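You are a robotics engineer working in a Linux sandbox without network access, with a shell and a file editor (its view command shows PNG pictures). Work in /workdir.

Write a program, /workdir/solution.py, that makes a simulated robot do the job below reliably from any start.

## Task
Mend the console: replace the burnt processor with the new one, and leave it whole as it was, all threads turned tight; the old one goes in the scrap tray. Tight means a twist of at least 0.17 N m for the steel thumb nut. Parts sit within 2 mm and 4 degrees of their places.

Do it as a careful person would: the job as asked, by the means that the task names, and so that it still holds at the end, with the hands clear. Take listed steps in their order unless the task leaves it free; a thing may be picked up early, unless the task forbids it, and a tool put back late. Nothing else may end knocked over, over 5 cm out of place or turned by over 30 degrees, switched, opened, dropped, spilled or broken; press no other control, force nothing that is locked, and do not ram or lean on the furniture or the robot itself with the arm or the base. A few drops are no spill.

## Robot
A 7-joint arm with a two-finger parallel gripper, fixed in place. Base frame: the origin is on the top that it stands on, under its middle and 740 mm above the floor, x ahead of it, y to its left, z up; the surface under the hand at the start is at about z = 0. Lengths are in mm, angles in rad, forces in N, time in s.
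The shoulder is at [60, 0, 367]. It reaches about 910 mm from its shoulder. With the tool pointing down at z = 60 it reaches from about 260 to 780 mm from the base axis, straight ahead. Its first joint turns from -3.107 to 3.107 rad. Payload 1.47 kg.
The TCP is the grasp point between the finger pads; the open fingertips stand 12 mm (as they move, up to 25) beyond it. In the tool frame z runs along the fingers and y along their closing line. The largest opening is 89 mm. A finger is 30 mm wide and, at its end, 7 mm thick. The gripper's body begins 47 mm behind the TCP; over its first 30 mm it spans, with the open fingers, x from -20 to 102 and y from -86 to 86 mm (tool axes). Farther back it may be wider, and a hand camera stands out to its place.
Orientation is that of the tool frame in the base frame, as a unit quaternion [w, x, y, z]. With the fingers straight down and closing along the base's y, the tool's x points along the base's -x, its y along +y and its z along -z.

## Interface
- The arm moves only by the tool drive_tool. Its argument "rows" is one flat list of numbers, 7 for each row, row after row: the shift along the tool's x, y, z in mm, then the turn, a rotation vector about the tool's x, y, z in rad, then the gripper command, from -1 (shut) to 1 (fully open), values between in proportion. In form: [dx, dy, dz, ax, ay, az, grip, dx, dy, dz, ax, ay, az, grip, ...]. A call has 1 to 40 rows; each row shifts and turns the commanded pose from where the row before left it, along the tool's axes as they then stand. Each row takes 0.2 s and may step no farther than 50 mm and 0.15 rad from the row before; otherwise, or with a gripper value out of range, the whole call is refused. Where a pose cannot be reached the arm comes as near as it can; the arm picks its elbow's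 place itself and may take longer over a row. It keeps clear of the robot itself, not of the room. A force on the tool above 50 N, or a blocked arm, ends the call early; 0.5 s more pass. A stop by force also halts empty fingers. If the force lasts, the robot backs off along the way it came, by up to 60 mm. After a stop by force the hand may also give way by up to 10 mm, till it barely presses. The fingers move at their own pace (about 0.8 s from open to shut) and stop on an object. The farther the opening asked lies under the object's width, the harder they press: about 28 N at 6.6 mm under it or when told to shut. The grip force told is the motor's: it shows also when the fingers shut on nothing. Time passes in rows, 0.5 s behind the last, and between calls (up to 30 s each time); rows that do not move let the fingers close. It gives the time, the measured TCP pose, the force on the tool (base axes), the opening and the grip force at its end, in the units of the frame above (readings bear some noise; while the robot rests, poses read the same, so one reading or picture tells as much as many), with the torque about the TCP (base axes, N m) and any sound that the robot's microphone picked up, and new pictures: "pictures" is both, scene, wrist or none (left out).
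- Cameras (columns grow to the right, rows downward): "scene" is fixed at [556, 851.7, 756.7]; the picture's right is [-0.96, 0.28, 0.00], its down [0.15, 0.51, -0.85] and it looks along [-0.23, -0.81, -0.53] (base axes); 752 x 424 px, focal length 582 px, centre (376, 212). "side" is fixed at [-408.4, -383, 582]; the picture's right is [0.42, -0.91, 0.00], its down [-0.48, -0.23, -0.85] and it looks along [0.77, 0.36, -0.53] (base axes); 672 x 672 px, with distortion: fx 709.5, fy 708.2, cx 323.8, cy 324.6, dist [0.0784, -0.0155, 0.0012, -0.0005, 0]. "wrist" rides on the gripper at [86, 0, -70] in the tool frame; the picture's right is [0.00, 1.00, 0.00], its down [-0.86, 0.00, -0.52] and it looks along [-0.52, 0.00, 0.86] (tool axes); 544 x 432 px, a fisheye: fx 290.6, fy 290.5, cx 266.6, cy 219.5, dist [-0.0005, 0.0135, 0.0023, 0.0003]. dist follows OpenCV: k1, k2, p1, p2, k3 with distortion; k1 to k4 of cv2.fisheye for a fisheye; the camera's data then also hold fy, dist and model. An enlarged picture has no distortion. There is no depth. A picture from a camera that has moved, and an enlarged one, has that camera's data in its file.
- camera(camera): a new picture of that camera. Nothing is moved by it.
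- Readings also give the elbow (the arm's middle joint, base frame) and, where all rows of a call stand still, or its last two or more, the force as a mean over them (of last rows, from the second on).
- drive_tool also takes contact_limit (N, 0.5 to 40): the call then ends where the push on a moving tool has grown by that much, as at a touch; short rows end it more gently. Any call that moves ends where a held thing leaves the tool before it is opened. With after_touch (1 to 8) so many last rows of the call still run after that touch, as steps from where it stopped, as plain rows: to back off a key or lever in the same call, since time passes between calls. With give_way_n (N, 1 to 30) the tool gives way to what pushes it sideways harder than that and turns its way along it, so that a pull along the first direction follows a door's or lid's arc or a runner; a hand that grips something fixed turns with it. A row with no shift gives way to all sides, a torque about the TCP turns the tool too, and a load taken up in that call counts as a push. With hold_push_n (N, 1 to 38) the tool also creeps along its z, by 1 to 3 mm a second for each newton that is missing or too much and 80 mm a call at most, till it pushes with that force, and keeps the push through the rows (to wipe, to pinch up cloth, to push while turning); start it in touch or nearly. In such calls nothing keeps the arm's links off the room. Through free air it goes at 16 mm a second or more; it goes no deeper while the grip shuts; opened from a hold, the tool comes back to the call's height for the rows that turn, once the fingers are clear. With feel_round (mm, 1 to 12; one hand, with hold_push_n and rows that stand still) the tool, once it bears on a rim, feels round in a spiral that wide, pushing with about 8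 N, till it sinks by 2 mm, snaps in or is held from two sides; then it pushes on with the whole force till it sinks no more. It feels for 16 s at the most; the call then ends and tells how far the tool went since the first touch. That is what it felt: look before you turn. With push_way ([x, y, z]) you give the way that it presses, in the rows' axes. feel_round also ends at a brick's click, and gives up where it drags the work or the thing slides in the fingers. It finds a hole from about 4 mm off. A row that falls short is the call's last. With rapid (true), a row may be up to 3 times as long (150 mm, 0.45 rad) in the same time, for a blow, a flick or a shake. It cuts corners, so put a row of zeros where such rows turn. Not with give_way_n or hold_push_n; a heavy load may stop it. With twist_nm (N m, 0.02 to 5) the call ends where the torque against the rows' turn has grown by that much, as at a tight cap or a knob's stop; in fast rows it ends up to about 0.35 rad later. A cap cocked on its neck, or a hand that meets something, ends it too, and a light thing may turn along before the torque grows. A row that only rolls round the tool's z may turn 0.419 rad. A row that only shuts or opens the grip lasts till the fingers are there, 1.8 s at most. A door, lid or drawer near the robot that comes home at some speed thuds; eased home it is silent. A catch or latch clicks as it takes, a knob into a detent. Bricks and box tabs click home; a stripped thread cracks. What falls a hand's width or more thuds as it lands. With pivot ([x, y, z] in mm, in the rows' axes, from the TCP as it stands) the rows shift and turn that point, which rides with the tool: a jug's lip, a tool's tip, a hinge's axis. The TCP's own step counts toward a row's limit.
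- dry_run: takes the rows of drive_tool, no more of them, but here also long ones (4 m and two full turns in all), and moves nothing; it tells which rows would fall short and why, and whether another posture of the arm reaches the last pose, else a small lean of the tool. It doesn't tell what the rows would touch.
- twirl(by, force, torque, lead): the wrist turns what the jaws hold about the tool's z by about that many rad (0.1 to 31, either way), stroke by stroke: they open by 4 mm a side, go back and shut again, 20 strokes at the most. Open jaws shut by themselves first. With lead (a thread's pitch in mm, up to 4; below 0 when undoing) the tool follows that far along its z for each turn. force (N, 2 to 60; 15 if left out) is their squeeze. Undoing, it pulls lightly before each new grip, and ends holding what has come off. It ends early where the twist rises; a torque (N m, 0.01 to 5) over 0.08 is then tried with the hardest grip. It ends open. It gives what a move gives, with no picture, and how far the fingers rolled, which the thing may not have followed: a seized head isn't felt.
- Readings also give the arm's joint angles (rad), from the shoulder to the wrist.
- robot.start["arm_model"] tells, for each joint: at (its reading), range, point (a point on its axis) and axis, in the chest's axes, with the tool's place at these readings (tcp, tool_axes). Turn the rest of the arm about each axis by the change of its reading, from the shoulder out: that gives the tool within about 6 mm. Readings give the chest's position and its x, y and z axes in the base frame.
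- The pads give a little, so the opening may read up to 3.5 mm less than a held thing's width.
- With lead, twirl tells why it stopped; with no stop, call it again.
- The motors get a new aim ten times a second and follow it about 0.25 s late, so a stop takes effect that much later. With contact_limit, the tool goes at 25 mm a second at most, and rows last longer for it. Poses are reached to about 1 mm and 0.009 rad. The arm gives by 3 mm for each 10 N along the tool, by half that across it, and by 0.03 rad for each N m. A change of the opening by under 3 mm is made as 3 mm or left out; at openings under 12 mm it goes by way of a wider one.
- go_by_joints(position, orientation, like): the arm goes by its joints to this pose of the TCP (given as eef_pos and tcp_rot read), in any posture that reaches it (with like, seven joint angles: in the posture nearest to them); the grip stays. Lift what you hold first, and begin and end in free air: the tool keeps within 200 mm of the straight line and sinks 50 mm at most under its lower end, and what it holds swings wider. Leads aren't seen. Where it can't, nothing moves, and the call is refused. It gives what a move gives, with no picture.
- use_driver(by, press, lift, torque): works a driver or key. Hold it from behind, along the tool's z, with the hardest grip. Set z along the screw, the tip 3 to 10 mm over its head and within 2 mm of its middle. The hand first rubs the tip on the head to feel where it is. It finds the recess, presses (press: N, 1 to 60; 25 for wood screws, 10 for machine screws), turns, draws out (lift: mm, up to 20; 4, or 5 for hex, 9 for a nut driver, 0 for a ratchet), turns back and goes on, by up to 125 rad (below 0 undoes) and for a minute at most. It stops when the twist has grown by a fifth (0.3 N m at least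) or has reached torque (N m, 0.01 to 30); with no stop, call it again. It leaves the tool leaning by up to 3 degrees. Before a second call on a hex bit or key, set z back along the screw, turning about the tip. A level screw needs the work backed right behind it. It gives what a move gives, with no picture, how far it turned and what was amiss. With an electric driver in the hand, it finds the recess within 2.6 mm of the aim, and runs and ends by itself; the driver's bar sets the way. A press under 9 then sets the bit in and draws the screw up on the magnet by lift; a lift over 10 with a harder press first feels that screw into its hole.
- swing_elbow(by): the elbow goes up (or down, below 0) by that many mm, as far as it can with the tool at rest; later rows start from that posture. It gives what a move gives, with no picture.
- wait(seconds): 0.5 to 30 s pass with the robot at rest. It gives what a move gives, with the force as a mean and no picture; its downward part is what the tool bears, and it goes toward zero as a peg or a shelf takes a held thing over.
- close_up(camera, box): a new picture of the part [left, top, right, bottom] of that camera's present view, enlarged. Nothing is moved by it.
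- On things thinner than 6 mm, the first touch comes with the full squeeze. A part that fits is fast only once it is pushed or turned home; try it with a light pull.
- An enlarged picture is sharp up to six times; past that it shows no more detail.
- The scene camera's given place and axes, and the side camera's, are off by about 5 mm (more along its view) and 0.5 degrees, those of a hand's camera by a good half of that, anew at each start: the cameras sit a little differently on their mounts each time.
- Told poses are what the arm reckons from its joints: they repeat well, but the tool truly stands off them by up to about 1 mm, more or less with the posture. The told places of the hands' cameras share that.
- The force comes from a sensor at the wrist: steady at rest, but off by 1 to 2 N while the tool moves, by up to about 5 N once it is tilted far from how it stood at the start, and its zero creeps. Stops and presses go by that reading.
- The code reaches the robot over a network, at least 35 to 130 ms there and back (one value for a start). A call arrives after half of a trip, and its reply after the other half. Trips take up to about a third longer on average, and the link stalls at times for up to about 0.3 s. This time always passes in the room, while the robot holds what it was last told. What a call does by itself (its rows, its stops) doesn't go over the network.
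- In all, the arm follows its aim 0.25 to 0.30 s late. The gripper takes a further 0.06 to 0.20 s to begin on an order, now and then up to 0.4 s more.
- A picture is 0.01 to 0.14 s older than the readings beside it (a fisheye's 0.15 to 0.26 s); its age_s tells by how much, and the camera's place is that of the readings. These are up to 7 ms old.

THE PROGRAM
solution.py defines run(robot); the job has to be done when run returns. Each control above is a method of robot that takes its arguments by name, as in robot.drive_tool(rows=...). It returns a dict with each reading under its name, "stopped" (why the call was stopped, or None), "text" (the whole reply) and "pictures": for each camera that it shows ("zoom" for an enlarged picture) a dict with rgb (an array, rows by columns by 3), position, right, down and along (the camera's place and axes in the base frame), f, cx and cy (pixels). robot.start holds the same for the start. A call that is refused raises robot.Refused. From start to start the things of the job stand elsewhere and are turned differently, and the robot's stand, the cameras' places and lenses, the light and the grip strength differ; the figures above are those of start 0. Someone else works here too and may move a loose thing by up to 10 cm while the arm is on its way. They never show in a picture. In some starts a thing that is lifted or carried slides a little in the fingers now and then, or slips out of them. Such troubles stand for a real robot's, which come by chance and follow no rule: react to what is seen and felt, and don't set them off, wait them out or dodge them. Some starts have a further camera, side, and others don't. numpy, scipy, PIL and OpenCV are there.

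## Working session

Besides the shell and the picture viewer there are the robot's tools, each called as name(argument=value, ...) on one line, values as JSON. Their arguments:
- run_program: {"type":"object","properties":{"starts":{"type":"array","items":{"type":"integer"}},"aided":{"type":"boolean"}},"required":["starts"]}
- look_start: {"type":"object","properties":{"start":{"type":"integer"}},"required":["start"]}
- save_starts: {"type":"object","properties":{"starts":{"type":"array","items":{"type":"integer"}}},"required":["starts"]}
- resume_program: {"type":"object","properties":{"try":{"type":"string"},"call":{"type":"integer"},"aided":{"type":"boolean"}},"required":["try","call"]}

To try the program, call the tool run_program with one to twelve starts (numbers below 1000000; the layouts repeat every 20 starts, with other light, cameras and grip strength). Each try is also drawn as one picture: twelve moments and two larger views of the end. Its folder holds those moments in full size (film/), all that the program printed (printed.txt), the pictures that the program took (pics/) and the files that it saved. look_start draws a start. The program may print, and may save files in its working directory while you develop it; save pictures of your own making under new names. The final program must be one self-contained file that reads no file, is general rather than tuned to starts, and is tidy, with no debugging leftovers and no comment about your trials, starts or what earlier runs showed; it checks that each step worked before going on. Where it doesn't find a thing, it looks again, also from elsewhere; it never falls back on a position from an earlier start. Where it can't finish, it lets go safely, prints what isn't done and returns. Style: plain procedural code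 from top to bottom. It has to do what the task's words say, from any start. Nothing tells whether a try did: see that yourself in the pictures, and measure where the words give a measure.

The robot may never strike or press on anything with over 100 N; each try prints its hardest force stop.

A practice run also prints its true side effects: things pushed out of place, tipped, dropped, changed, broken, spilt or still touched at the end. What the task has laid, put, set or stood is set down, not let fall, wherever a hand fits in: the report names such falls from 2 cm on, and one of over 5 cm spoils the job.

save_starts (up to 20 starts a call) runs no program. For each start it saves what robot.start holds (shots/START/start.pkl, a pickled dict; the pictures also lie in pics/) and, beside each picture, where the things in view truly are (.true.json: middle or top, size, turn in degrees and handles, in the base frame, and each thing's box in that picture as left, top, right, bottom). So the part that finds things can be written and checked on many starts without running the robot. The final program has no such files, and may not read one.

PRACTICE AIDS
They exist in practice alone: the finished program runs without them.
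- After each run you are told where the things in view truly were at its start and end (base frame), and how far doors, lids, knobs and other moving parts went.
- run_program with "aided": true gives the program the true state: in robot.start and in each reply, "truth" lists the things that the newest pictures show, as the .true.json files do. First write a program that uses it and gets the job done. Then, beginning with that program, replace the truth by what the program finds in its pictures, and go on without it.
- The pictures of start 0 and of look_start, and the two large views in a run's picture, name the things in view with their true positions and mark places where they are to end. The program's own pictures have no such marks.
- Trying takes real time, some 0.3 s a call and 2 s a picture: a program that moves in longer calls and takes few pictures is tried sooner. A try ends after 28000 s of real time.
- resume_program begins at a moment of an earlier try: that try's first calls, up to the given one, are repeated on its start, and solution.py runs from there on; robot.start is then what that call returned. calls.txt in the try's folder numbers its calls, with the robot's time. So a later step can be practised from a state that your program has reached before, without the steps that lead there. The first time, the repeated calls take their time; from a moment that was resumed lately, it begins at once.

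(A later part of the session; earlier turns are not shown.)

```bash
cd /workdir; cut -c6-150 runs/012_start21/log.txt | grep -v "go_by" | sed 's/  */ /g; s/, /,/g'
```

```text
 7.4 start H(507.8,-44.1,249.4 h40.1 l-0.1) j[-1.1,0.06,1.01,2.24,-0.07,0.87,-0.74] e[0.0,0.8,-0.6]
 9.4 plain H(508.1,-44.6,250.5 h40.1 l-0.3) j[-0.16,0.04,0.06,2.23,-0.0,0.88,-0.79] e[0.3,0.3,0.5]
 11.0 r450 arrive H(508.1,-45.5,139.9 h40.1 l-0.1) j[-0.1,0.26,-0.0,2.32,-0.0,0.56,-0.8] e[0.3,-0.6,-0.1]
 12.3 plain H(507.5,-44.9,140.0 h40.1 l-0.2) j[-0.54,0.29,0.43,2.32,-0.23,0.57,-0.63] e[-0.3,0.0,0.0]
 14.7 z100 H(507.7,-45.2,100.2 h40.1 l-0.1) j[-0.49,0.4,0.36,2.31,-0.31,0.48,-0.57] e[-0.1,-0.3,0.2]
 16.4 roll -0.1 H(508.1,-45.2,100.0 h-5.7 l-0.1) j[-0.32,0.38,0.21,2.32,-0.17,0.46,0.12] e[0.3,-0.3,0.0]
 19.4 roll -1.7 H(507.3,-45.3,100.5 h-97.4 l-0.1) j[0.01,0.37,-0.11,2.33,0.09,0.45,1.53] e[-0.5,-0.4,0.5]
 24.4 ! drive_tool {} [507.3,-45.4,100.2] w88.8 F[-0.2,0.0,0.1] j[-1.4 3.1] out of reach,approached as far as the arm can: row 18 (row 18:
 24.4 roll 1.5 H(507.3,-45.4,100.2 h129.6 l0.3) j[1.18,1.26,-1.38,2.2,1.42,1.24,3.06] e[0.0,0.0,0.0]
 29.2 roll -1.7 H(508.2,-45.1,100.3 h-97.4 l-0.0) j[1.16,1.12,-1.31,2.21,1.34,1.11,0.76] e[0.4,-0.2,0.3]
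 33.4 ! drive_tool {} [507.9,-44.6,100.5] w88.8 F[-0.2,0.3,-0.1] j[-1.5 3.1] out of reach,approached as far as the arm can: row 18 (row 18
 33.4 roll 1.5 H(507.9,-44.6,100.5 h128.8 l-0.6) j[1.23,1.53,-1.5,2.21,1.59,1.48,3.06] e[0.0,0.0,0.0]
 36.8 roll -2.2 H(507.9,-45.5,99.9 h-126.2 l0.0) j[1.21,1.53,-1.5,2.19,1.57,1.5,1.23] e[0.1,-0.6,-0.1]
 40.2 ! drive_tool {} [507.9,-45.1,100.1] w88.8 F[0.4,0.0,0.2] j[-1.5 3.1] out of reach,approached as far as the arm can: row 14 (row 14: 
 40.2 roll 2.0 H(507.9,-45.1,100.1 h128.9 l0.2) j[1.22,1.52,-1.5,2.19,1.57,1.48,3.06] e[0.0,0.0,0.0]
 41.0 ! drive_tool {} [507.9,-45.2,100.2] w88.8 F[0.3,0.0,0.4] j[-1.5 3.1] out of reach,approached as far as the arm can: row 1 (row 1: jo
 41.0 roll 0.7 H(507.9,-45.2,100.2 h129.0 l0.2) j[1.22,1.52,-1.5,2.19,1.57,1.48,3.06] e[0.0,0.0,0.0]
 41.7 ! drive_tool {} [508.0,-45.2,100.1] w88.8 F[0.2,-0.2,0.4] j[-1.5 3.1] out of reach,approached as far as the arm can: row 1 (row 1: j
 41.7 z40 H(508.0,-45.2,100.1 h129.0 l0.2) j[1.21,1.5,-1.49,2.19,1.56,1.47,3.06] e[0.0,0.0,0.0]
 42.5 ! drive_tool {} [508.0,-45.2,100.2] w88.8 F[0.2,0.0,0.2] j[-1.5 3.1] out of reach,approached as far as the arm can: row 1 (row 1: jo
 42.5 z140 H(508.0,-45.2,100.2 h129.0 l0.2) j[1.22,1.5,-1.49,2.19,1.56,1.47,3.06] e[0.0,0.0,0.0]
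 50.7 r380 arrive H(437.5,-37.6,140.2 h39.7 l0.5) j[1.42,1.28,-1.57,2.46,1.4,1.35,-1.71] e[-0.6,0.3,0.2]
 53.8 plain H(438.3,-38.1,140.4 h40.2 l0.0) j[-0.09,0.08,-0.01,2.58,-0.01,0.48,-0.8] e[0.2,-0.2,0.4]
 56.1 z100 H(438.0,-38.4,100.6 h40.2 l0.0) j[-0.09,0.21,-0.01,2.58,-0.0,0.35,-0.8] e[-0.1,-0.5,0.6]
 57.9 roll -0.1 H(438.2,-38.5,100.4 h-5.6 l-0.1) j[0.04,0.22,-0.13,2.57,0.09,0.36,-0.07] e[0.1,-0.6,0.4]
 60.9 roll -1.7 H(438.0,-38.5,100.7 h-97.9 l-0.1) j[0.33,0.23,-0.39,2.57,0.26,0.36,1.42] e[-0.1,-0.6,0.7]
 65.7 ! drive_tool {} [438.3,-39.6,100.5] w88.8 F[-0.2,-0.2,-0.1] j[-1.5 3.1] out of reach,approached as far as the arm can: row 19 (row 1
 65.7 roll 1.5 H(438.3,-39.6,100.5 h125.0 l0.3) j[1.4,1.51,-1.5,2.45,1.6,1.48,3.06] e[0.0,0.0,0.0]
 69.9 roll -1.7 H(437.5,-38.0,100.1 h-97.2 l0.3) j[1.41,1.54,-1.5,2.44,1.6,1.5,0.67] e[-0.6,-0.1,0.1]
 74.3 ! drive_tool {} [437.8,-37.2,100.1] w88.8 F[0.0,-0.1,0.3] j[-1.5 3.1] out of reach,approached as far as the arm can: row 19 (row 19:
 74.3 roll 1.5 H(437.8,-37.2,100.1 h125.4 l-0.3) j[1.42,1.53,-1.5,2.45,1.6,1.49,3.06] e[0.0,0.0,0.0]
 77.7 roll -2.2 H(438.4,-38.1,100.3 h-125.7 l-0.0) j[1.41,1.55,-1.51,2.44,1.6,1.52,1.16] e[0.3,-0.2,0.3]
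 81.2 ! drive_tool {} [438.3,-38.4,100.3] w88.8 F[0.1,0.1,0.1] j[-1.5 3.1] out of reach,approached as far as the arm can: row 15 (row 15: 
 81.2 roll 2.0 H(438.3,-38.4,100.3 h125.3 l0.3) j[1.4,1.44,-1.48,2.44,1.56,1.42,3.06] e[0.0,0.0,0.0]
 82.0 ! drive_tool {} [438.3,-38.5,100.4] w88.8 F[0.1,0.1,0.1] j[-1.5 3.1] out of reach,approached as far as the arm can: row 1 (row 1: jo
 82.0 roll 0.7 H(438.3,-38.5,100.4 h125.3 l0.3) j[1.4,1.45,-1.48,2.44,1.56,1.42,3.06] e[0.0,0.0,0.0]
 82.8 ! drive_tool {} [438.3,-38.5,100.4] w88.8 F[0.0,0.1,0.1] j[-1.5 3.1] out of reach,approached as far as the arm can: row 1 (row 1: jo
 82.8 z40 H(438.3,-38.5,100.4 h125.3 l0.3) j[1.4,1.45,-1.48,2.44,1.56,1.42,3.06] e[0.0,0.0,0.0]
 83.6 ! drive_tool {} [438.3,-38.5,100.4] w88.8 F[0.0,0.1,0.2] j[-1.5 3.1] out of reach,approached as far as the arm can: row 1 (row 1: jo
 83.6 z140 H(438.3,-38.5,100.4 h125.3 l0.3) j[1.4,1.45,-1.48,2.44,1.56,1.42,3.06] e[0.0,0.0,0.0]
 91.8 r330 arrive H(387.6,-32.4,140.4 h40.1 l-0.0) j[1.57,1.51,-1.63,2.62,1.49,1.55,-1.75] e[-0.8,0.5,0.4]
 94.9 plain H(388.8,-33.6,139.9 h39.9 l-0.2) j[0.08,-0.05,-0.18,2.75,-0.02,0.45,-0.78] e[0.4,-0.7,-0.1]
 97.3 z100 H(388.1,-33.0,100.5 h39.9 l-0.2) j[0.08,0.1,-0.16,2.75,0.05,0.3,-0.84] e[-0.3,-0.1,0.5]
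 99.1 roll -0.1 H(388.2,-33.3,100.5 h-5.7 l-0.2) j[0.16,0.1,-0.24,2.75,0.09,0.3,-0.06] e[-0.2,-0.4,0.5]
 102.1 roll -1.7 H(388.2,-33.5,100.4 h-97.5 l0.0) j[0.34,0.11,-0.41,2.75,0.16,0.29,1.49] e[-0.2,-0.6,0.4]
 106.7 ! drive_tool {} [389.4,-32.4,100.7] w88.8 F[0.0,0.3,0.0] j[-1.5 3.1] out of reach,approached as far as the arm can: row 19 (row 19: 
 106.7 roll 1.5 H(389.4,-32.4,100.7 h123.9 l0.0) j[1.55,1.42,-1.48,2.61,1.57,1.4,3.06] e[0.0,0.0,0.0]
 110.9 roll -1.7 H(387.2,-34.4,99.9 h-97.4 l-0.2) j[1.55,1.42,-1.48,2.62,1.57,1.4,0.64] e[-1.2,-1.5,-0.1]
 115.3 ! drive_tool {} [388.2,-33.8,100.9] w88.8 F[-0.3,0.5,0.0] j[-1.5 3.1] out of reach,approached as far as the arm can: row 19 (row 19:
 115.3 roll 1.5 H(388.2,-33.8,100.9 h123.9 l-0.1) j[1.54,1.33,-1.47,2.62,1.54,1.31,3.06] e[0.0,0.0,0.0]
 118.7 roll -2.2 H(388.4,-32.8,99.6 h-125.9 l0.2) j[1.54,1.29,-1.46,2.62,1.52,1.28,1.14] e[0.0,0.1,-0.4]
 122.3 ! drive_tool {} [388.6,-33.0,99.3] w88.8 F[-0.1,0.0,0.1] j[-1.5 3.1] out of reach,approached as far as the arm can: row 15 (row 15: 
 122.3 roll 2.0 H(388.6,-33.0,99.3 h124.1 l0.1) j[1.55,1.4,-1.48,2.61,1.56,1.38,3.06] e[0.0,0.0,0.0]
 123.1 ! drive_tool {} [388.8,-32.8,99.5] w88.8 F[0.0,-0.2,0.1] j[-1.5 3.1] out of reach,approached as far as the arm can: row 1 (row 1: jo
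 123.1 roll 0.7 H(388.8,-32.8,99.5 h124.2 l0.1) j[1.55,1.4,-1.48,2.61,1.56,1.38,3.06] e[0.0,0.0,0.0]
 123.9 ! drive_tool {} [389.6,-32.1,99.5] w88.8 F[-0.2,0.0,0.1] j[-1.5 3.1] out of reach,approached as far as the arm can: row 1 (row 1: jo
 123.9 z40 H(389.6,-32.1,99.5 h124.2 l0.3) j[1.54,1.33,-1.47,2.61,1.54,1.31,3.06] e[0.0,0.0,0.0]
 124.7 ! drive_tool {} [390.0,-31.0,100.4] w88.8 F[0.0,0.1,0.2] j[-1.5 3.1] out of reach,approached as far as the arm can: row 1 (row 1: jo
 124.7 z140 H(390.0,-31.0,100.4 h124.2 l0.3) j[1.54,1.33,-1.47,2.61,1.54,1.32,3.06] e[0.0,0.0,0.0]
 132.9 r290 arrive H(349.2,-28.8,139.4 h40.1 l0.1) j[1.7,1.59,-1.65,2.75,1.51,1.62,-1.76] e[0.6,0.2,-0.6]
 135.9 plain H(349.0,-29.1,139.8 h40.1 l0.1) j[0.51,-0.22,-0.69,2.88,-0.32,0.45,-0.58] e[0.4,-0.1,-0.2]
 138.2 z100 H(348.6,-29.8,100.9 h40.0 l-0.0) j[0.64,0.0,-0.74,2.89,0.01,0.25,-0.81] e[0.0,-0.8,0.9]
 140.0 roll -0.1 H(348.6,-28.8,100.1 h-5.7 l-0.1) j[0.63,0.01,-0.72,2.88,0.02,0.25,-0.02] e[0.0,0.2,0.1]
 143.0 roll -1.7 H(348.9,-28.8,100.2 h-97.2 l0.2) j[0.59,0.01,-0.69,2.88,0.0,0.25,1.6] e[0.3,0.2,0.2]
 147.7 ! drive_tool {} [349.3,-28.7,100.4] w88.8 F[0.0,-0.1,0.1] j[-1.5 3.1] out of reach,approached as far as the arm can: row 19 (row 19:
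 147.7 roll 1.5 H(349.3,-28.7,100.4 h124.2 l-0.1) j[1.67,1.24,-1.48,2.75,1.52,1.23,3.06] e[0.0,0.0,0.0]
 151.9 roll -1.7 H(348.8,-28.7,100.1 h-97.5 l-0.2) j[1.65,1.18,-1.48,2.75,1.5,1.18,0.64] e[0.2,0.3,0.1]
 156.3 ! drive_tool {} [349.0,-29.1,100.1] w88.8 F[0.3,0.2,0.0] j[-1.5 3.1] out of reach,approached as far as the arm can: row 19 (row 19: 
 156.3 roll 1.5 H(349.0,-29.1,100.1 h123.8 l0.1) j[1.67,1.31,-1.48,2.75,1.55,1.3,3.06] e[0.0,0.0,0.0]
 159.7 roll -2.2 H(349.3,-29.4,100.0 h-126.1 l-0.2) j[1.66,1.3,-1.48,2.75,1.54,1.29,1.13] e[0.7,-0.4,-0.0]
 163.3 ! drive_tool {} [350.4,-29.2,100.8] w88.8 F[0.1,0.3,-0.1] j[-1.5 3.1] out of reach,approached as far as the arm can: row 15 (row 15:
 163.3 roll 2.0 H(350.4,-29.2,100.8 h123.4 l0.1) j[1.66,1.27,-1.48,2.74,1.53,1.26,3.06] e[0.0,0.0,0.0]
 164.1 ! drive_tool {} [350.3,-29.4,100.8] w88.8 F[-0.2,0.2,0.1] j[-1.5 3.1] out of reach,approached as far as the arm can: row 1 (row 1: j
 164.1 roll 0.7 H(350.3,-29.4,100.8 h123.4 l0.2) j[1.66,1.28,-1.48,2.75,1.55,1.28,3.06] e[0.0,0.0,0.0]
 164.9 ! drive_tool {} [351.1,-30.0,100.8] w88.8 F[-0.1,0.3,0.1] j[-1.5 3.1] out of reach,approached as far as the arm can: row 1 (row 1: j
 164.9 z40 H(351.1,-30.0,100.8 h123.4 l0.2) j[1.66,1.28,-1.48,2.74,1.55,1.28,3.05] e[0.0,0.0,0.0]
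 165.7 ! drive_tool {} [352.0,-29.1,101.7] w88.8 F[0.0,0.0,0.0] j[-1.5 3.1] out of reach,approached as far as the arm can: row 1 (row 1: jo
 165.7 z140 H(352.0,-29.1,101.7 h123.5 l0.2) j[1.66,1.26,-1.49,2.74,1.54,1.26,3.06] e[0.0,0.0,0.0]
 173.9 r250 arrive H(308.7,-25.1,140.0 h39.7 l0.0) j[1.84,1.62,-1.66,2.88,1.5,1.64,-1.74] e[-0.1,-0.1,0.0]
 178.1 plain H(309.1,-25.2,140.3 h40.1 l-0.1) j[-0.72,-0.42,0.8,2.99,0.6,0.53,-1.2] e[0.3,-0.2,0.3]
 180.4 z100 H(308.5,-25.1,100.9 h40.1 l-0.1) j[-0.86,-0.15,0.91,3.0,0.47,0.26,-1.11] e[-0.3,-0.1,0.9]
 182.2 roll -0.1 H(308.8,-24.9,100.5 h-5.7 l0.1) j[-0.86,-0.14,0.91,3.0,0.47,0.25,-0.31] e[0.0,0.1,0.5]
 185.2 roll -1.7 H(308.6,-25.1,100.4 h-97.5 l0.1) j[-0.82,-0.14,0.86,3.01,0.43,0.25,1.31] e[-0.2,-0.1,0.4]
 188.6 ! drive_tool {} [308.3,-25.0,100.3] w88.8 F[-0.2,0.0,0.4] j[0.9 3.1] out of reach,approached as far as the arm can: row 14 (row 14: t
 188.6 roll 1.5 H(308.3,-25.0,100.3 h162.3 l-0.1) j[-0.84,-0.14,0.88,3.0,0.44,0.25,3.06] e[0.0,0.0,0.0]
 191.8 roll -1.7 H(308.4,-25.1,100.4 h-97.4 l-0.2) j[-0.56,-0.11,0.54,3.01,0.27,0.24,1.42] e[-0.4,-0.1,0.4]
 195.2 ! drive_tool {} [308.5,-25.2,100.6] w88.8 F[0.2,0.3,-0.1] j[0.8 3.1] out of reach,approached as far as the arm can: row 14 (row 14: t
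 195.2 roll 1.5 H(308.5,-25.2,100.6 h161.9 l-0.1) j[-0.8,-0.13,0.83,3.01,0.42,0.25,3.08] e[0.0,0.0,0.0]
 197.6 roll -2.2 H(309.1,-24.9,99.5 h-125.9 l-0.1) j[-0.61,-0.11,0.6,3.01,0.29,0.23,1.9] e[0.3,0.1,-0.5]
 200.2 ! drive_tool {} [308.5,-25.2,99.2] w88.8 F[0.0,0.3,0.3] j[0.8 3.1] out of reach,approached as far as the arm can: row 10 (row 10: the
 200.2 roll 2.0 H(308.5,-25.2,99.2 h162.3 l0.0) j[-0.78,-0.12,0.8,3.01,0.4,0.24,3.08] e[0.0,0.0,0.0]
 200.9 ! drive_tool {} [308.4,-25.2,99.2] w88.8 F[0.1,0.3,0.3] j[0.8 3.1] out of reach,approached as far as the arm can: row 1 (row 1: the a
 200.9 roll 0.7 H(308.4,-25.2,99.2 h162.3 l0.0) j[-0.78,-0.12,0.8,3.01,0.4,0.24,3.08] e[0.0,0.0,0.0]
 201.7 ! drive_tool {} [308.4,-25.2,99.2] w88.8 F[0.0,0.2,0.3] j[0.8 3.1] out of reach,approached as far as the arm can: row 1 (row 1: the a
 201.7 z40 H(308.4,-25.2,99.2 h162.4 l0.0) j[-0.78,-0.12,0.8,3.01,0.4,0.24,3.08] e[0.0,0.0,0.0]
 202.5 ! drive_tool {} [308.4,-25.2,99.2] w88.8 F[0.0,0.2,0.3] j[0.8 3.1] out of reach,approached as far as the arm can: row 1 (row 1: the a
 202.5 z140 H(308.4,-25.2,99.2 h162.4 l0.0) j[-0.78,-0.12,0.8,3.01,0.4,0.24,3.08] e[0.0,0.0,0.0]
 209.7 r220 arrive H(279.1,-22.0,140.3 h39.8 l-0.1) j[-0.04,-0.47,-0.09,3.12,-0.09,0.5,-0.74] e[0.2,-0.0,0.3]
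 211.5 plain H(278.9,-22.5,139.6 h40.2 l0.2) j[0.54,-0.63,-0.94,3.07,-0.86,0.67,-0.26] e[-0.0,-0.5,-0.4]
 213.9 z100 H(279.0,-22.5,100.5 h40.2 l0.3) j[0.67,-0.29,-1.08,3.06,-0.88,0.33,-0.24] e[0.1,-0.5,0.5]
 215.7 roll -0.1 H(279.1,-22.1,100.5 h-5.8 l0.0) j[0.52,-0.24,-0.88,3.08,-0.73,0.29,0.47] e[0.2,-0.1,0.5]
 218.6 roll -1.7 H(279.3,-22.5,100.4 h-97.4 l-0.0) j[0.27,-0.21,-0.55,3.1,-0.47,0.24,1.89] e[0.4,-0.5,0.4]
 222.0 ! drive_tool {} [278.9,-22.4,100.3] w88.8 F[0.0,0.1,0.1] j[0.5 3.1] out of reach,approached as far as the arm can: row 14 (row 14: th
 222.0 roll 1.5 H(278.9,-22.4,100.3 h161.9 l0.1) j[-0.43,-0.21,0.48,3.1,0.43,0.24,3.08] e[0.0,0.0,0.0]
 225.2 roll -1.7 H(279.2,-22.1,100.1 h-97.5 l0.3) j[-0.26,-0.2,0.23,3.12,0.19,0.22,1.49] e[0.3,-0.1,0.1]
 228.6 ! drive_tool {} [279.1,-22.4,100.3] w88.8 F[0.1,-0.1,0.1] j[0.6 3. ] out of reach,approached as far as the arm can: row 14 (row 14: t
 228.6 roll 1.5 H(279.1,-22.4,100.3 h163.6 l-0.0) j[-0.53,-0.22,0.62,3.1,0.5,0.25,3.02] e[0.0,0.0,0.0]
 231.0 roll -2.2 H(278.7,-21.7,99.9 h-125.9 l-0.1) j[-0.33,-0.2,0.34,3.11,0.31,0.23,1.91] e[-0.2,0.3,-0.1]
 233.7 ! drive_tool {} [279.2,-21.2,100.2] w88.8 F[-0.2,0.3,0.0] j[0.6 3. ] out of reach,approached as far as the arm can: row 10 (row 10: t
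 233.7 roll 2.0 H(279.2,-21.2,100.2 h161.8 l-0.0) j[-0.53,-0.22,0.62,3.1,0.52,0.25,3.03] e[0.0,0.0,0.0]
 234.4 ! drive_tool {} [279.1,-21.3,100.2] w88.8 F[-0.2,0.3,0.0] j[0.6 3. ] out of reach,approached as far as the arm can: row 1 (row 1: the
 234.4 roll 0.7 H(279.1,-21.3,100.2 h161.9 l-0.0) j[-0.53,-0.22,0.62,3.1,0.52,0.25,3.03] e[0.0,0.0,0.0]
 235.2 ! drive_tool {} [279.1,-21.3,100.2] w88.8 F[-0.2,0.3,0.0] j[0.6 3. ] out of reach,approached as far as the arm can: row 1 (row 1: the
 235.2 z40 H(279.1,-21.3,100.2 h161.9 l-0.0) j[-0.53,-0.22,0.62,3.1,0.52,0.25,3.03] e[0.0,0.0,0.0]
 236.0 ! drive_tool {} [279.1,-21.3,100.2] w88.8 F[-0.1,0.3,-0.1] j[0.6 3. ] out of reach,approached as far as the arm can: row 1 (row 1: th
 236.0 z140 H(279.1,-21.3,100.2 h161.9 l-0.0) j[-0.53,-0.22,0.62,3.1,0.52,0.25,3.03] e[0.0,0.0,0.0]
 243.2 back H(507.1,-46.2,140.0 h39.9 l-0.2) j[-0.57,0.3,0.46,2.31,-0.24,0.58,-0.62] e[-0.7,-1.3,0.0]
 243.2 > withdraw 
 244.6 < withdraw = None 
```

```bash
cd /workdir && wc -l src/*.py && cat src/a_head.py src/b_camera.py src/c_edges.py
```

```text
   32 src/a_head.py
  131 src/b_camera.py
  184 src/c_edges.py
  111 src/d_shapes.py
  130 src/e_arm.py
  251 src/f_look.py
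  284 src/g_handle.py
  150 src/h_job.py
 1273 total
"""Replaces the console's burnt processor.

Things are found by fitting their edges to the hand camera's pictures. Each is looked at again right before it is
taken, and measured in the fingers before it is set down. Lengths are in mm, angles in rad, poses 4 x 4 matrices.
"""
import re

import cv2
import numpy as np
from scipy.spatial.transform import Rotation

SHOULDER = np.array([60.0, 0.0, 367.0])
FULL_OPENING = 88.7
STUD_X, STUD_TOP, PITCH = 56.0, 83.0, 0.8
TIGHTENING_TORQUE, LEAST_TORQUE = 0.25, 0.21
TRAVEL_HEIGHT, OVERVIEW_HEIGHT = 140.0, 310.0
GAP = 14.0
WEAKEST_EDGE = 2.5
LOOSE = (5, 5, 8, 0.01, 0.01, 0.05)
MAP_HALF, MAP_STEP = 360.0, 3.0

# hue and its range in degrees, least and most saturation
COLOURS = {"blue": (217, 18, 0.3, 1), "green": (145, 30, 0.2, 1), "red": (3, 14, 0.45, 1),
           "purple": (295, 35, 0.1, 0.6), "brown": (22, 28, 0.18, 0.8),
           "grey": (0, 180, 0, 0.25)}

STATE = {}


class Stuck(Exception):
    """The job cannot go on."""

# ---------------------------------------------------------------- poses and cameras

def wrap(angle, period=2 * np.pi):
    return (angle + period / 2) % period - period / 2


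def pose(xyz, yaw=0.0):
    """A level pose as a 4 x 4 matrix."""
    T = np.eye(4)
    T[:3, :3] = Rotation.from_rotvec([0, 0, yaw]).as_matrix()
    T[:3, 3] = xyz
    return T


def raised(T, by):
    return pose([0, 0, by]) @ T


def motion(shift=(0, 0, 0), turn=(0, 0, 0)):
    T = np.eye(4)
    T[:3, :3] = Rotation.from_rotvec(turn).as_matrix()
    T[:3, 3] = shift
    return T


def yaw_of(T):
    return np.arctan2(T[1, 0], T[0, 0])


def tilt_of(T):
    return np.arccos(np.clip(T[2, 2], -1, 1))


def distance(A, B):
    """How far apart two poses lie, seen from above."""
    return np.linalg.norm(A[:2, 3] - B[:2, 3])


def apply(T, points):
    return np.asarray(points, float) @ T[:3, :3].T + T[:3, 3]


def make_view(picture, on_hand):
    """A picture with its told camera pose, balanced so that its greyish parts are a middle grey.

    An enlarged picture may show too little grey, so it takes its colour cast from the last whole one.
    """
    rgb = picture["rgb"].astype(np.float32)
    few = rgb[::4, ::4].reshape(-1, 3)
    greyish = few[(few.min(1) > 0.75 * few.max(1)) & (few.max(1) > 70)]
    grey = np.median(greyish, 0) if len(greyish) > 0.03 * len(few) else np.full(3, 140.0)
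    if picture.get("model") == "fisheye":
        STATE["cast"] = grey / grey.mean()
    rgb *= 140 / (grey.mean() * STATE["cast"] if on_hand else grey)
    T = np.eye(4)
    axes = np.column_stack([picture["right"], picture["down"], picture["along"]])
    T[:3, :3] = Rotation.from_matrix(axes).as_matrix()
    T[:3, 3] = picture["position"]
    return dict(picture, rgb=rgb, told=T, on_hand=on_hand, hand=[])


def camera_pose(view):
    return view["told"] @ STATE["mount_error"] if view["on_hand"] else view["told"]


def project(view, points):
    """Pixels of points of the base frame; points behind the camera land far outside."""
    local = apply(np.linalg.inv(camera_pose(view)), points)
    depth = np.maximum(local[..., 2], 1e-3)
    x, y = local[..., 0] / depth, local[..., 1] / depth
    r2 = x * x + y * y
    k = view.get("dist")
    if view.get("model") == "fisheye":
        r = np.sqrt(r2) + 1e-9
        t = np.arctan(r)
        scale = t * (1 + k[0] * t ** 2 + k[1] * t ** 4 + k[2] * t ** 6 + k[3] * t ** 8) / r
        x, y = x * scale, y * scale
    elif k is not None:
        r2 = np.minimum(r2, 1.5)
        scale = 1 + k[0] * r2 + k[1] * r2 ** 2 + k[4] * r2 ** 3
        x, y = (x * scale + 2 * k[2] * x * y + k[3] * (r2 + 2 * x * x),
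                y * scale + k[2] * (r2 + 2 * y * y) + 2 * k[3] * x * y)
    pixels = np.stack([view["f"] * x + view["cx"], view.get("fy", view["f"]) * y + view["cy"]], -1)
    pixels[local[..., 2] < 1] = -1e4
    return np.clip(pixels, -1e4, 1e4)


def grid_points(frame, half, step, z):
    """Points of a level grid round a frame's origin: columns along its x, rows along its y."""
    x, y = np.meshgrid(np.arange(-half[0], half[0] + step / 2, step), np.arange(-half[1], half[1] + step / 2, step))
    points = apply(frame, np.stack([x, y, 0 * x], -1))
    points[..., 2] = z
    return points


def sample(image, pixels):
    pixels = pixels.astype(np.float32)
    return cv2.remap(image, pixels[..., 0], pixels[..., 1], cv2.INTER_LINEAR, borderMode=cv2.BORDER_REPLICATE)


def inside(view, pixels):
    height, width = view["rgb"].shape[:2]
    return (pixels[..., 0] > 2) & (pixels[..., 0] < width - 3) & (pixels[..., 1] > 2) & (pixels[..., 1] < height - 3)


def behind(view, points, bodies):
    """Which points the camera sees only through a box of the bodies, each a pair of boxes and their pose."""
    covered = np.zeros(len(points), bool)
    for boxes, T in bodies:
        back = np.linalg.inv(T)
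        start = apply(back, points)[:, None]
        ray = apply(back, camera_pose(view)[:3, 3]) - start + 1e-9
        ray /= np.linalg.norm(ray, axis=2, keepdims=True)
        a, b = (boxes[:, 0::2] - start) / ray, (boxes[:, 1::2] - start) / ray
        covered |= (np.maximum(a, b).min(2) > np.maximum(np.minimum(a, b).max(2), 0) + 0.6).any(1)
    return covered


def top_view(view, frame, half, step, z):
    """The picture as seen from straight above on the level z, and where the hand leaves it clear."""
    points = grid_points(frame, half, step, z)
    pixels = project(view, points)
    few = cv2.resize(points, (100, 100))
    hidden = behind(view, few.reshape(-1, 3), view["hand"]).reshape(100, 100).astype(np.float32)
    return sample(view["rgb"], pixels), inside(view, pixels) & (cv2.resize(hidden, points.shape[1::-1]) < 0.1)


def has_colour(rgb, colour):
    hue, spread, least, most = COLOURS[colour]
    hsv = cv2.cvtColor(cv2.GaussianBlur(rgb, (0, 0), 0.8) / 255, cv2.COLOR_RGB2HSV)
    return (np.abs(wrap(hsv[..., 0] - hue, 360)) <= spread) & (hsv[..., 1] >= least) & (hsv[..., 1] <= most)
# ---------------------------------------------------------------- matching shapes to pictures

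def line(start, end, z, contrast=0, wall=0, gap=2.5):
    """Points along a level edge, the inside to its left: x, y, z, outward normal, contrast and wall rule.

    contrast is 1 where the inside is the brighter side, -1 where it is the darker one, else 0.
    wall is 1 for an edge that counts only while its wall faces the camera, -1 only while it doesn't, else 0.
    """
    start, way = np.array(start, float), np.subtract(end, start)
    length = np.hypot(*way)
    count = max(1, int(length / gap))
    xy = start + np.outer((np.arange(count) + 1) / (count + 1), way)
    return np.hstack([xy, np.tile([z, way[1] / length, -way[0] / length, contrast, wall], (count, 1))])


def outline(corners, z, contrast=0, wall=0, gap=2.5):
    return np.vstack([line(a, b, z, contrast, wall, gap) for a, b in zip(corners, [*corners[1:], corners[0]])])


def silhouette(corners, bottom, top, contrast=0, gap=2.5):
    return np.vstack([outline(corners, top, contrast, -1, gap), outline(corners, bottom, contrast, 1, gap)])


def rectangle(x, y, half_x, half_y):
    return [(x + half_x, y - half_y), (x + half_x, y + half_y), (x - half_x, y + half_y), (x - half_x, y - half_y)]


def ring(x, y, radius, z, contrast=0, wall=0, count=16, first=0.5):
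    angle = (np.arange(count) + first) * 2 * np.pi / count
    c, s, one = np.cos(angle), np.sin(angle), np.ones(count)
    return np.column_stack([x + radius * c, y + radius * s, z * one, c, s, contrast * one, wall * one])


def edges_in_sight(view, shape, T, covers=()):
    """The indices of the shape's edge points that the view shows when the shape stands at T."""
    edges = shape["edges"]
    eye = apply(np.linalg.inv(T), camera_pose(view)[:3, 3])
    facing = np.sum((eye[:2] - edges[:, :2]) * edges[:, 3:5], 1)
    points = apply(T, edges[:, :3])
    seen = (edges[:, 6] * facing >= 0) & inside(view, project(view, points))
    return np.flatnonzero(seen & ~behind(view, points, [(shape["boxes"], T), *view["hand"], *covers]))


def gradients(rgb, blur):
    soft = cv2.GaussianBlur(rgb, (0, 0), blur)
    return cv2.Sobel(soft, -1, 1, 0) / 8, cv2.Sobel(soft, -1, 0, 1) / 8


def match_edges(view, shape, T, reach, covers=()):
    """Looks across each edge point in sight, up to reach mm, for the picture's edge."""
    if "slopes" not in view:
        view["slopes"] = gradients(view["rgb"], 0.8)
    index = edges_in_sight(view, shape, T, covers)
    edges = shape["edges"][index]
    normal = np.column_stack([edges[:, 3:5], np.zeros(len(edges))])
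    at = project(view, apply(T, edges[:, :3]))
    along = project(view, apply(T, edges[:, :3] + 0.1 * np.cross([0, 0, 1], normal))) - at
    along /= np.linalg.norm(along, axis=1, keepdims=True) + 1e-12
    across = along[:, ::-1] * [1, -1]
    outward = np.sum((project(view, apply(T, edges[:, :3] + 0.1 * normal)) - at) * across, 1) / 0.1
    across *= np.sign(outward)[:, None]
    match = dict(view=view, index=index, across=across, pixel=at, found=np.zeros(len(index), bool),
                 per_mm=np.abs(outward) + 1e-6)
    if len(index) == 0:
        return match
    span = np.maximum(reach * match["per_mm"], 1.5)[:, None]
    steps = np.arange(-np.ceil(span.max()) - 1, np.ceil(span.max()) + 1.1, 0.5)
    pixels = at[:, None] + steps[None, :, None] * across[:, None]
    gx, gy = (sum(sample(g, pixels + k * along[:, None]) for k in (-1, 0, 1)) / 3 for g in view["slopes"])
    rise = gx * across[:, None, :1] + gy * across[:, None, 1:]
    slant = gx * along[:, None, :1] + gy * along[:, None, 1:]
    strength = np.linalg.norm(rise, axis=2)
    left, middle, right = strength[:, :-2], strength[:, 1:-1], strength[:, 2:]
    fits = (strength > 1.7 * np.linalg.norm(slant, axis=2)) & (rise.sum(2) * edges[:, 5:6] <= 0)
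    peak = (middle >= left) & (middle > right) & (middle > WEAKEST_EDGE) & fits[:, 1:-1] & (np.abs(steps[1:-1]) <= span)
    merit = peak * middle / (middle + 12) * np.exp(-(steps[1:-1] / span) ** 2)
    row, best = np.arange(len(index)), merit.argmax(1)
    a, b, c = left[row, best], middle[row, best], right[row, best]
    offset = steps[best + 1] + 0.25 * (c - a) / np.maximum(2 * b - a - c, 1e-6)
    match["found"] = merit[row, best] > 0
    match["pixel"] = at + (offset * match["found"])[:, None] * across
    return match


def edge_gaps(match, shape, T):
    """How many pixels each found edge lies off the shape at T."""
    found = match["found"]
    at = project(match["view"], apply(T, shape["edges"][match["index"][found], :3]))
    return np.sum((at - match["pixel"][found]) * match["across"][found], 1)


def robust_fit(gaps, x, spread, tolerance):
    """Gauss-Newton on gaps(x), with outliers weighed down and x held near 0 by its spread."""
    x, spread = np.array(x, float), np.array(spread, float)
    for _ in range(4):
        r = gaps(x)
        if len(r) == 0:
            break
        slopes = np.stack([(gaps(x + step) - r) / 1e-3 for step in 1e-3 * np.diag(spread)], 1)
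        scale = max(tolerance, np.median(np.abs(r)))
        weight = 1 / (1 + (r / (2 * scale)) ** 2) ** 2 / (3 * scale) ** 2
        x -= spread * np.linalg.solve(slopes.T @ (slopes * weight[:, None]) + np.eye(len(x)),
                                      slopes.T @ (weight * r) + x / spread)
    return x


def agreement(view, shape, T, covers=()):
    """The share of the shape's edges in sight that the picture confirms; 0 if too few are in sight."""
    match = match_edges(view, shape, T, 0.7, covers)
    close = np.abs(edge_gaps(match, shape, T)) < np.maximum(0.5 * match["per_mm"][match["found"]], 0.9)
    return close.sum() / max(len(match["index"]), 0.25 * len(shape["edges"]))


def fit_pose(view, shape, guess, spread, covers=(), reaches=(4, 2.5, 1.5, 0.8)):
    """The shape's pose near the guess, free by the spread along and about its own axes, and its agreement.

    Blur and bevels make a thing look a little larger or smaller, so its size is left slightly free as well.
    """
    def sized(x):
        return guess @ motion(x[:3], x[3:6]) @ np.diag([1 + x[6], 1 + x[6], 1, 1])

    x = np.zeros(7)
    for reach in reaches:
        match = match_edges(view, shape, sized(x), reach, covers)
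        x = robust_fit(lambda x: edge_gaps(match, shape, sized(x)), x, (*spread, 0.15 / shape["radius"]), 0.3)
    return guess @ motion(x[:3], x[3:6]), agreement(view, shape, sized(x), covers)


def edge_field(view, frame, half, step, z):
    """The picture's edges as seen from above on the level z: two planes for their line, two for their brighter side."""
    rgb, seen = top_view(view, frame, half, step / 2, z)
    gx, gy = (g[::2, ::2] * 2 / step for g in gradients(rgb, 1.3))
    energy = np.sum(gx * gx + gy * gy, 2) + 25
    planes = [np.sum(gx * gx - gy * gy, 2) / energy, np.sum(2 * gx * gy, 2) / energy,
              gx.sum(2) / np.sqrt(3 * energy), gy.sum(2) / np.sqrt(3 * energy)]
    return [(plane * seen[::2, ::2]).astype(np.float32) for plane in planes]


def shifted_sum(planes, offsets, weights, margin):
    """For each cell inside the margin, the weighted sum of the planes at these offsets from it."""
    size = len(planes[0]) - 2 * margin
    total = np.zeros((size, size), np.float32)
    for (col, row), shares in zip(np.round(offsets).astype(int) + margin, weights):
        for plane, share in zip(planes, shares):
            if share:
                cv2.scaleAdd(plane[row:row + size, col:col + size], float(share), total, total)
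    return total


def scan(view, shape, frame, reach, yaws, count=4):
    """The likeliest level poses of the shape within reach of the frame, turned from it by one of the yaws."""
    step = 1.0 if reach <= 60 else 2.0 if reach <= 350 else 4.0
    edges = shape["edges"][shape["edges"][:, 6] <= 0]
    edges = edges[np.random.default_rng(0).permutation(len(edges))[:110]]
    level = np.round(edges[:, 2] / 3)
    groups = [edges[level == k] for k in np.unique(level) if np.mean(level == k) > 0.08]
    margin = int(shape["radius"] / step + 2)
    reach = step * np.ceil(reach / step)
    half = (reach + margin * step,) * 2
    fields = [edge_field(view, frame, half, step, frame[2, 3] + group[:, 2].mean()) for group in groups]
    hues = []
    for colour, spots in shape["colours"]:
        rgb, seen = top_view(view, frame, half, step, frame[2, 3] + spots[:, 2].mean())
        hues.append((has_colour(rgb, colour) & seen).astype(np.float32))
    scores = []
    for yaw in yaws:
        turn, score = pose([0, 0, 0], yaw)[:2, :2].T, 0
        for group, field in zip(groups, fields):
            (nx, ny), contrast = (group[:, 3:5] @ turn).T, group[:, 5]
            weights = np.column_stack([nx * nx - ny * ny, 2 * nx * ny, -contrast * nx, -contrast * ny])
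            weights /= (1 + 0.5 * np.abs(contrast[:, None])) * sum(map(len, groups))
            score += shifted_sum(field, group[:, :2] @ turn / step, weights, margin)
        for (_, spots), hue in zip(shape["colours"], hues):
            score *= 0.2 + 0.8 * shifted_sum([hue], spots[:, :2] @ turn / step, np.ones((len(spots), 1)), margin) / len(spots)
        scores.append(score)
    best, turned = np.max(scores, 0), np.argmax(scores, 0)
    poses = []
    for _ in range(count):
        _, top, _, (col, row) = cv2.minMaxLoc(best)
        if top < 0.05:
            break
        poses.append(frame @ pose([col * step - reach, row * step - reach, 0], yaws[turned[row, col]]))
        cv2.circle(best, (col, row), 4, 0, -1)
    return poses
```

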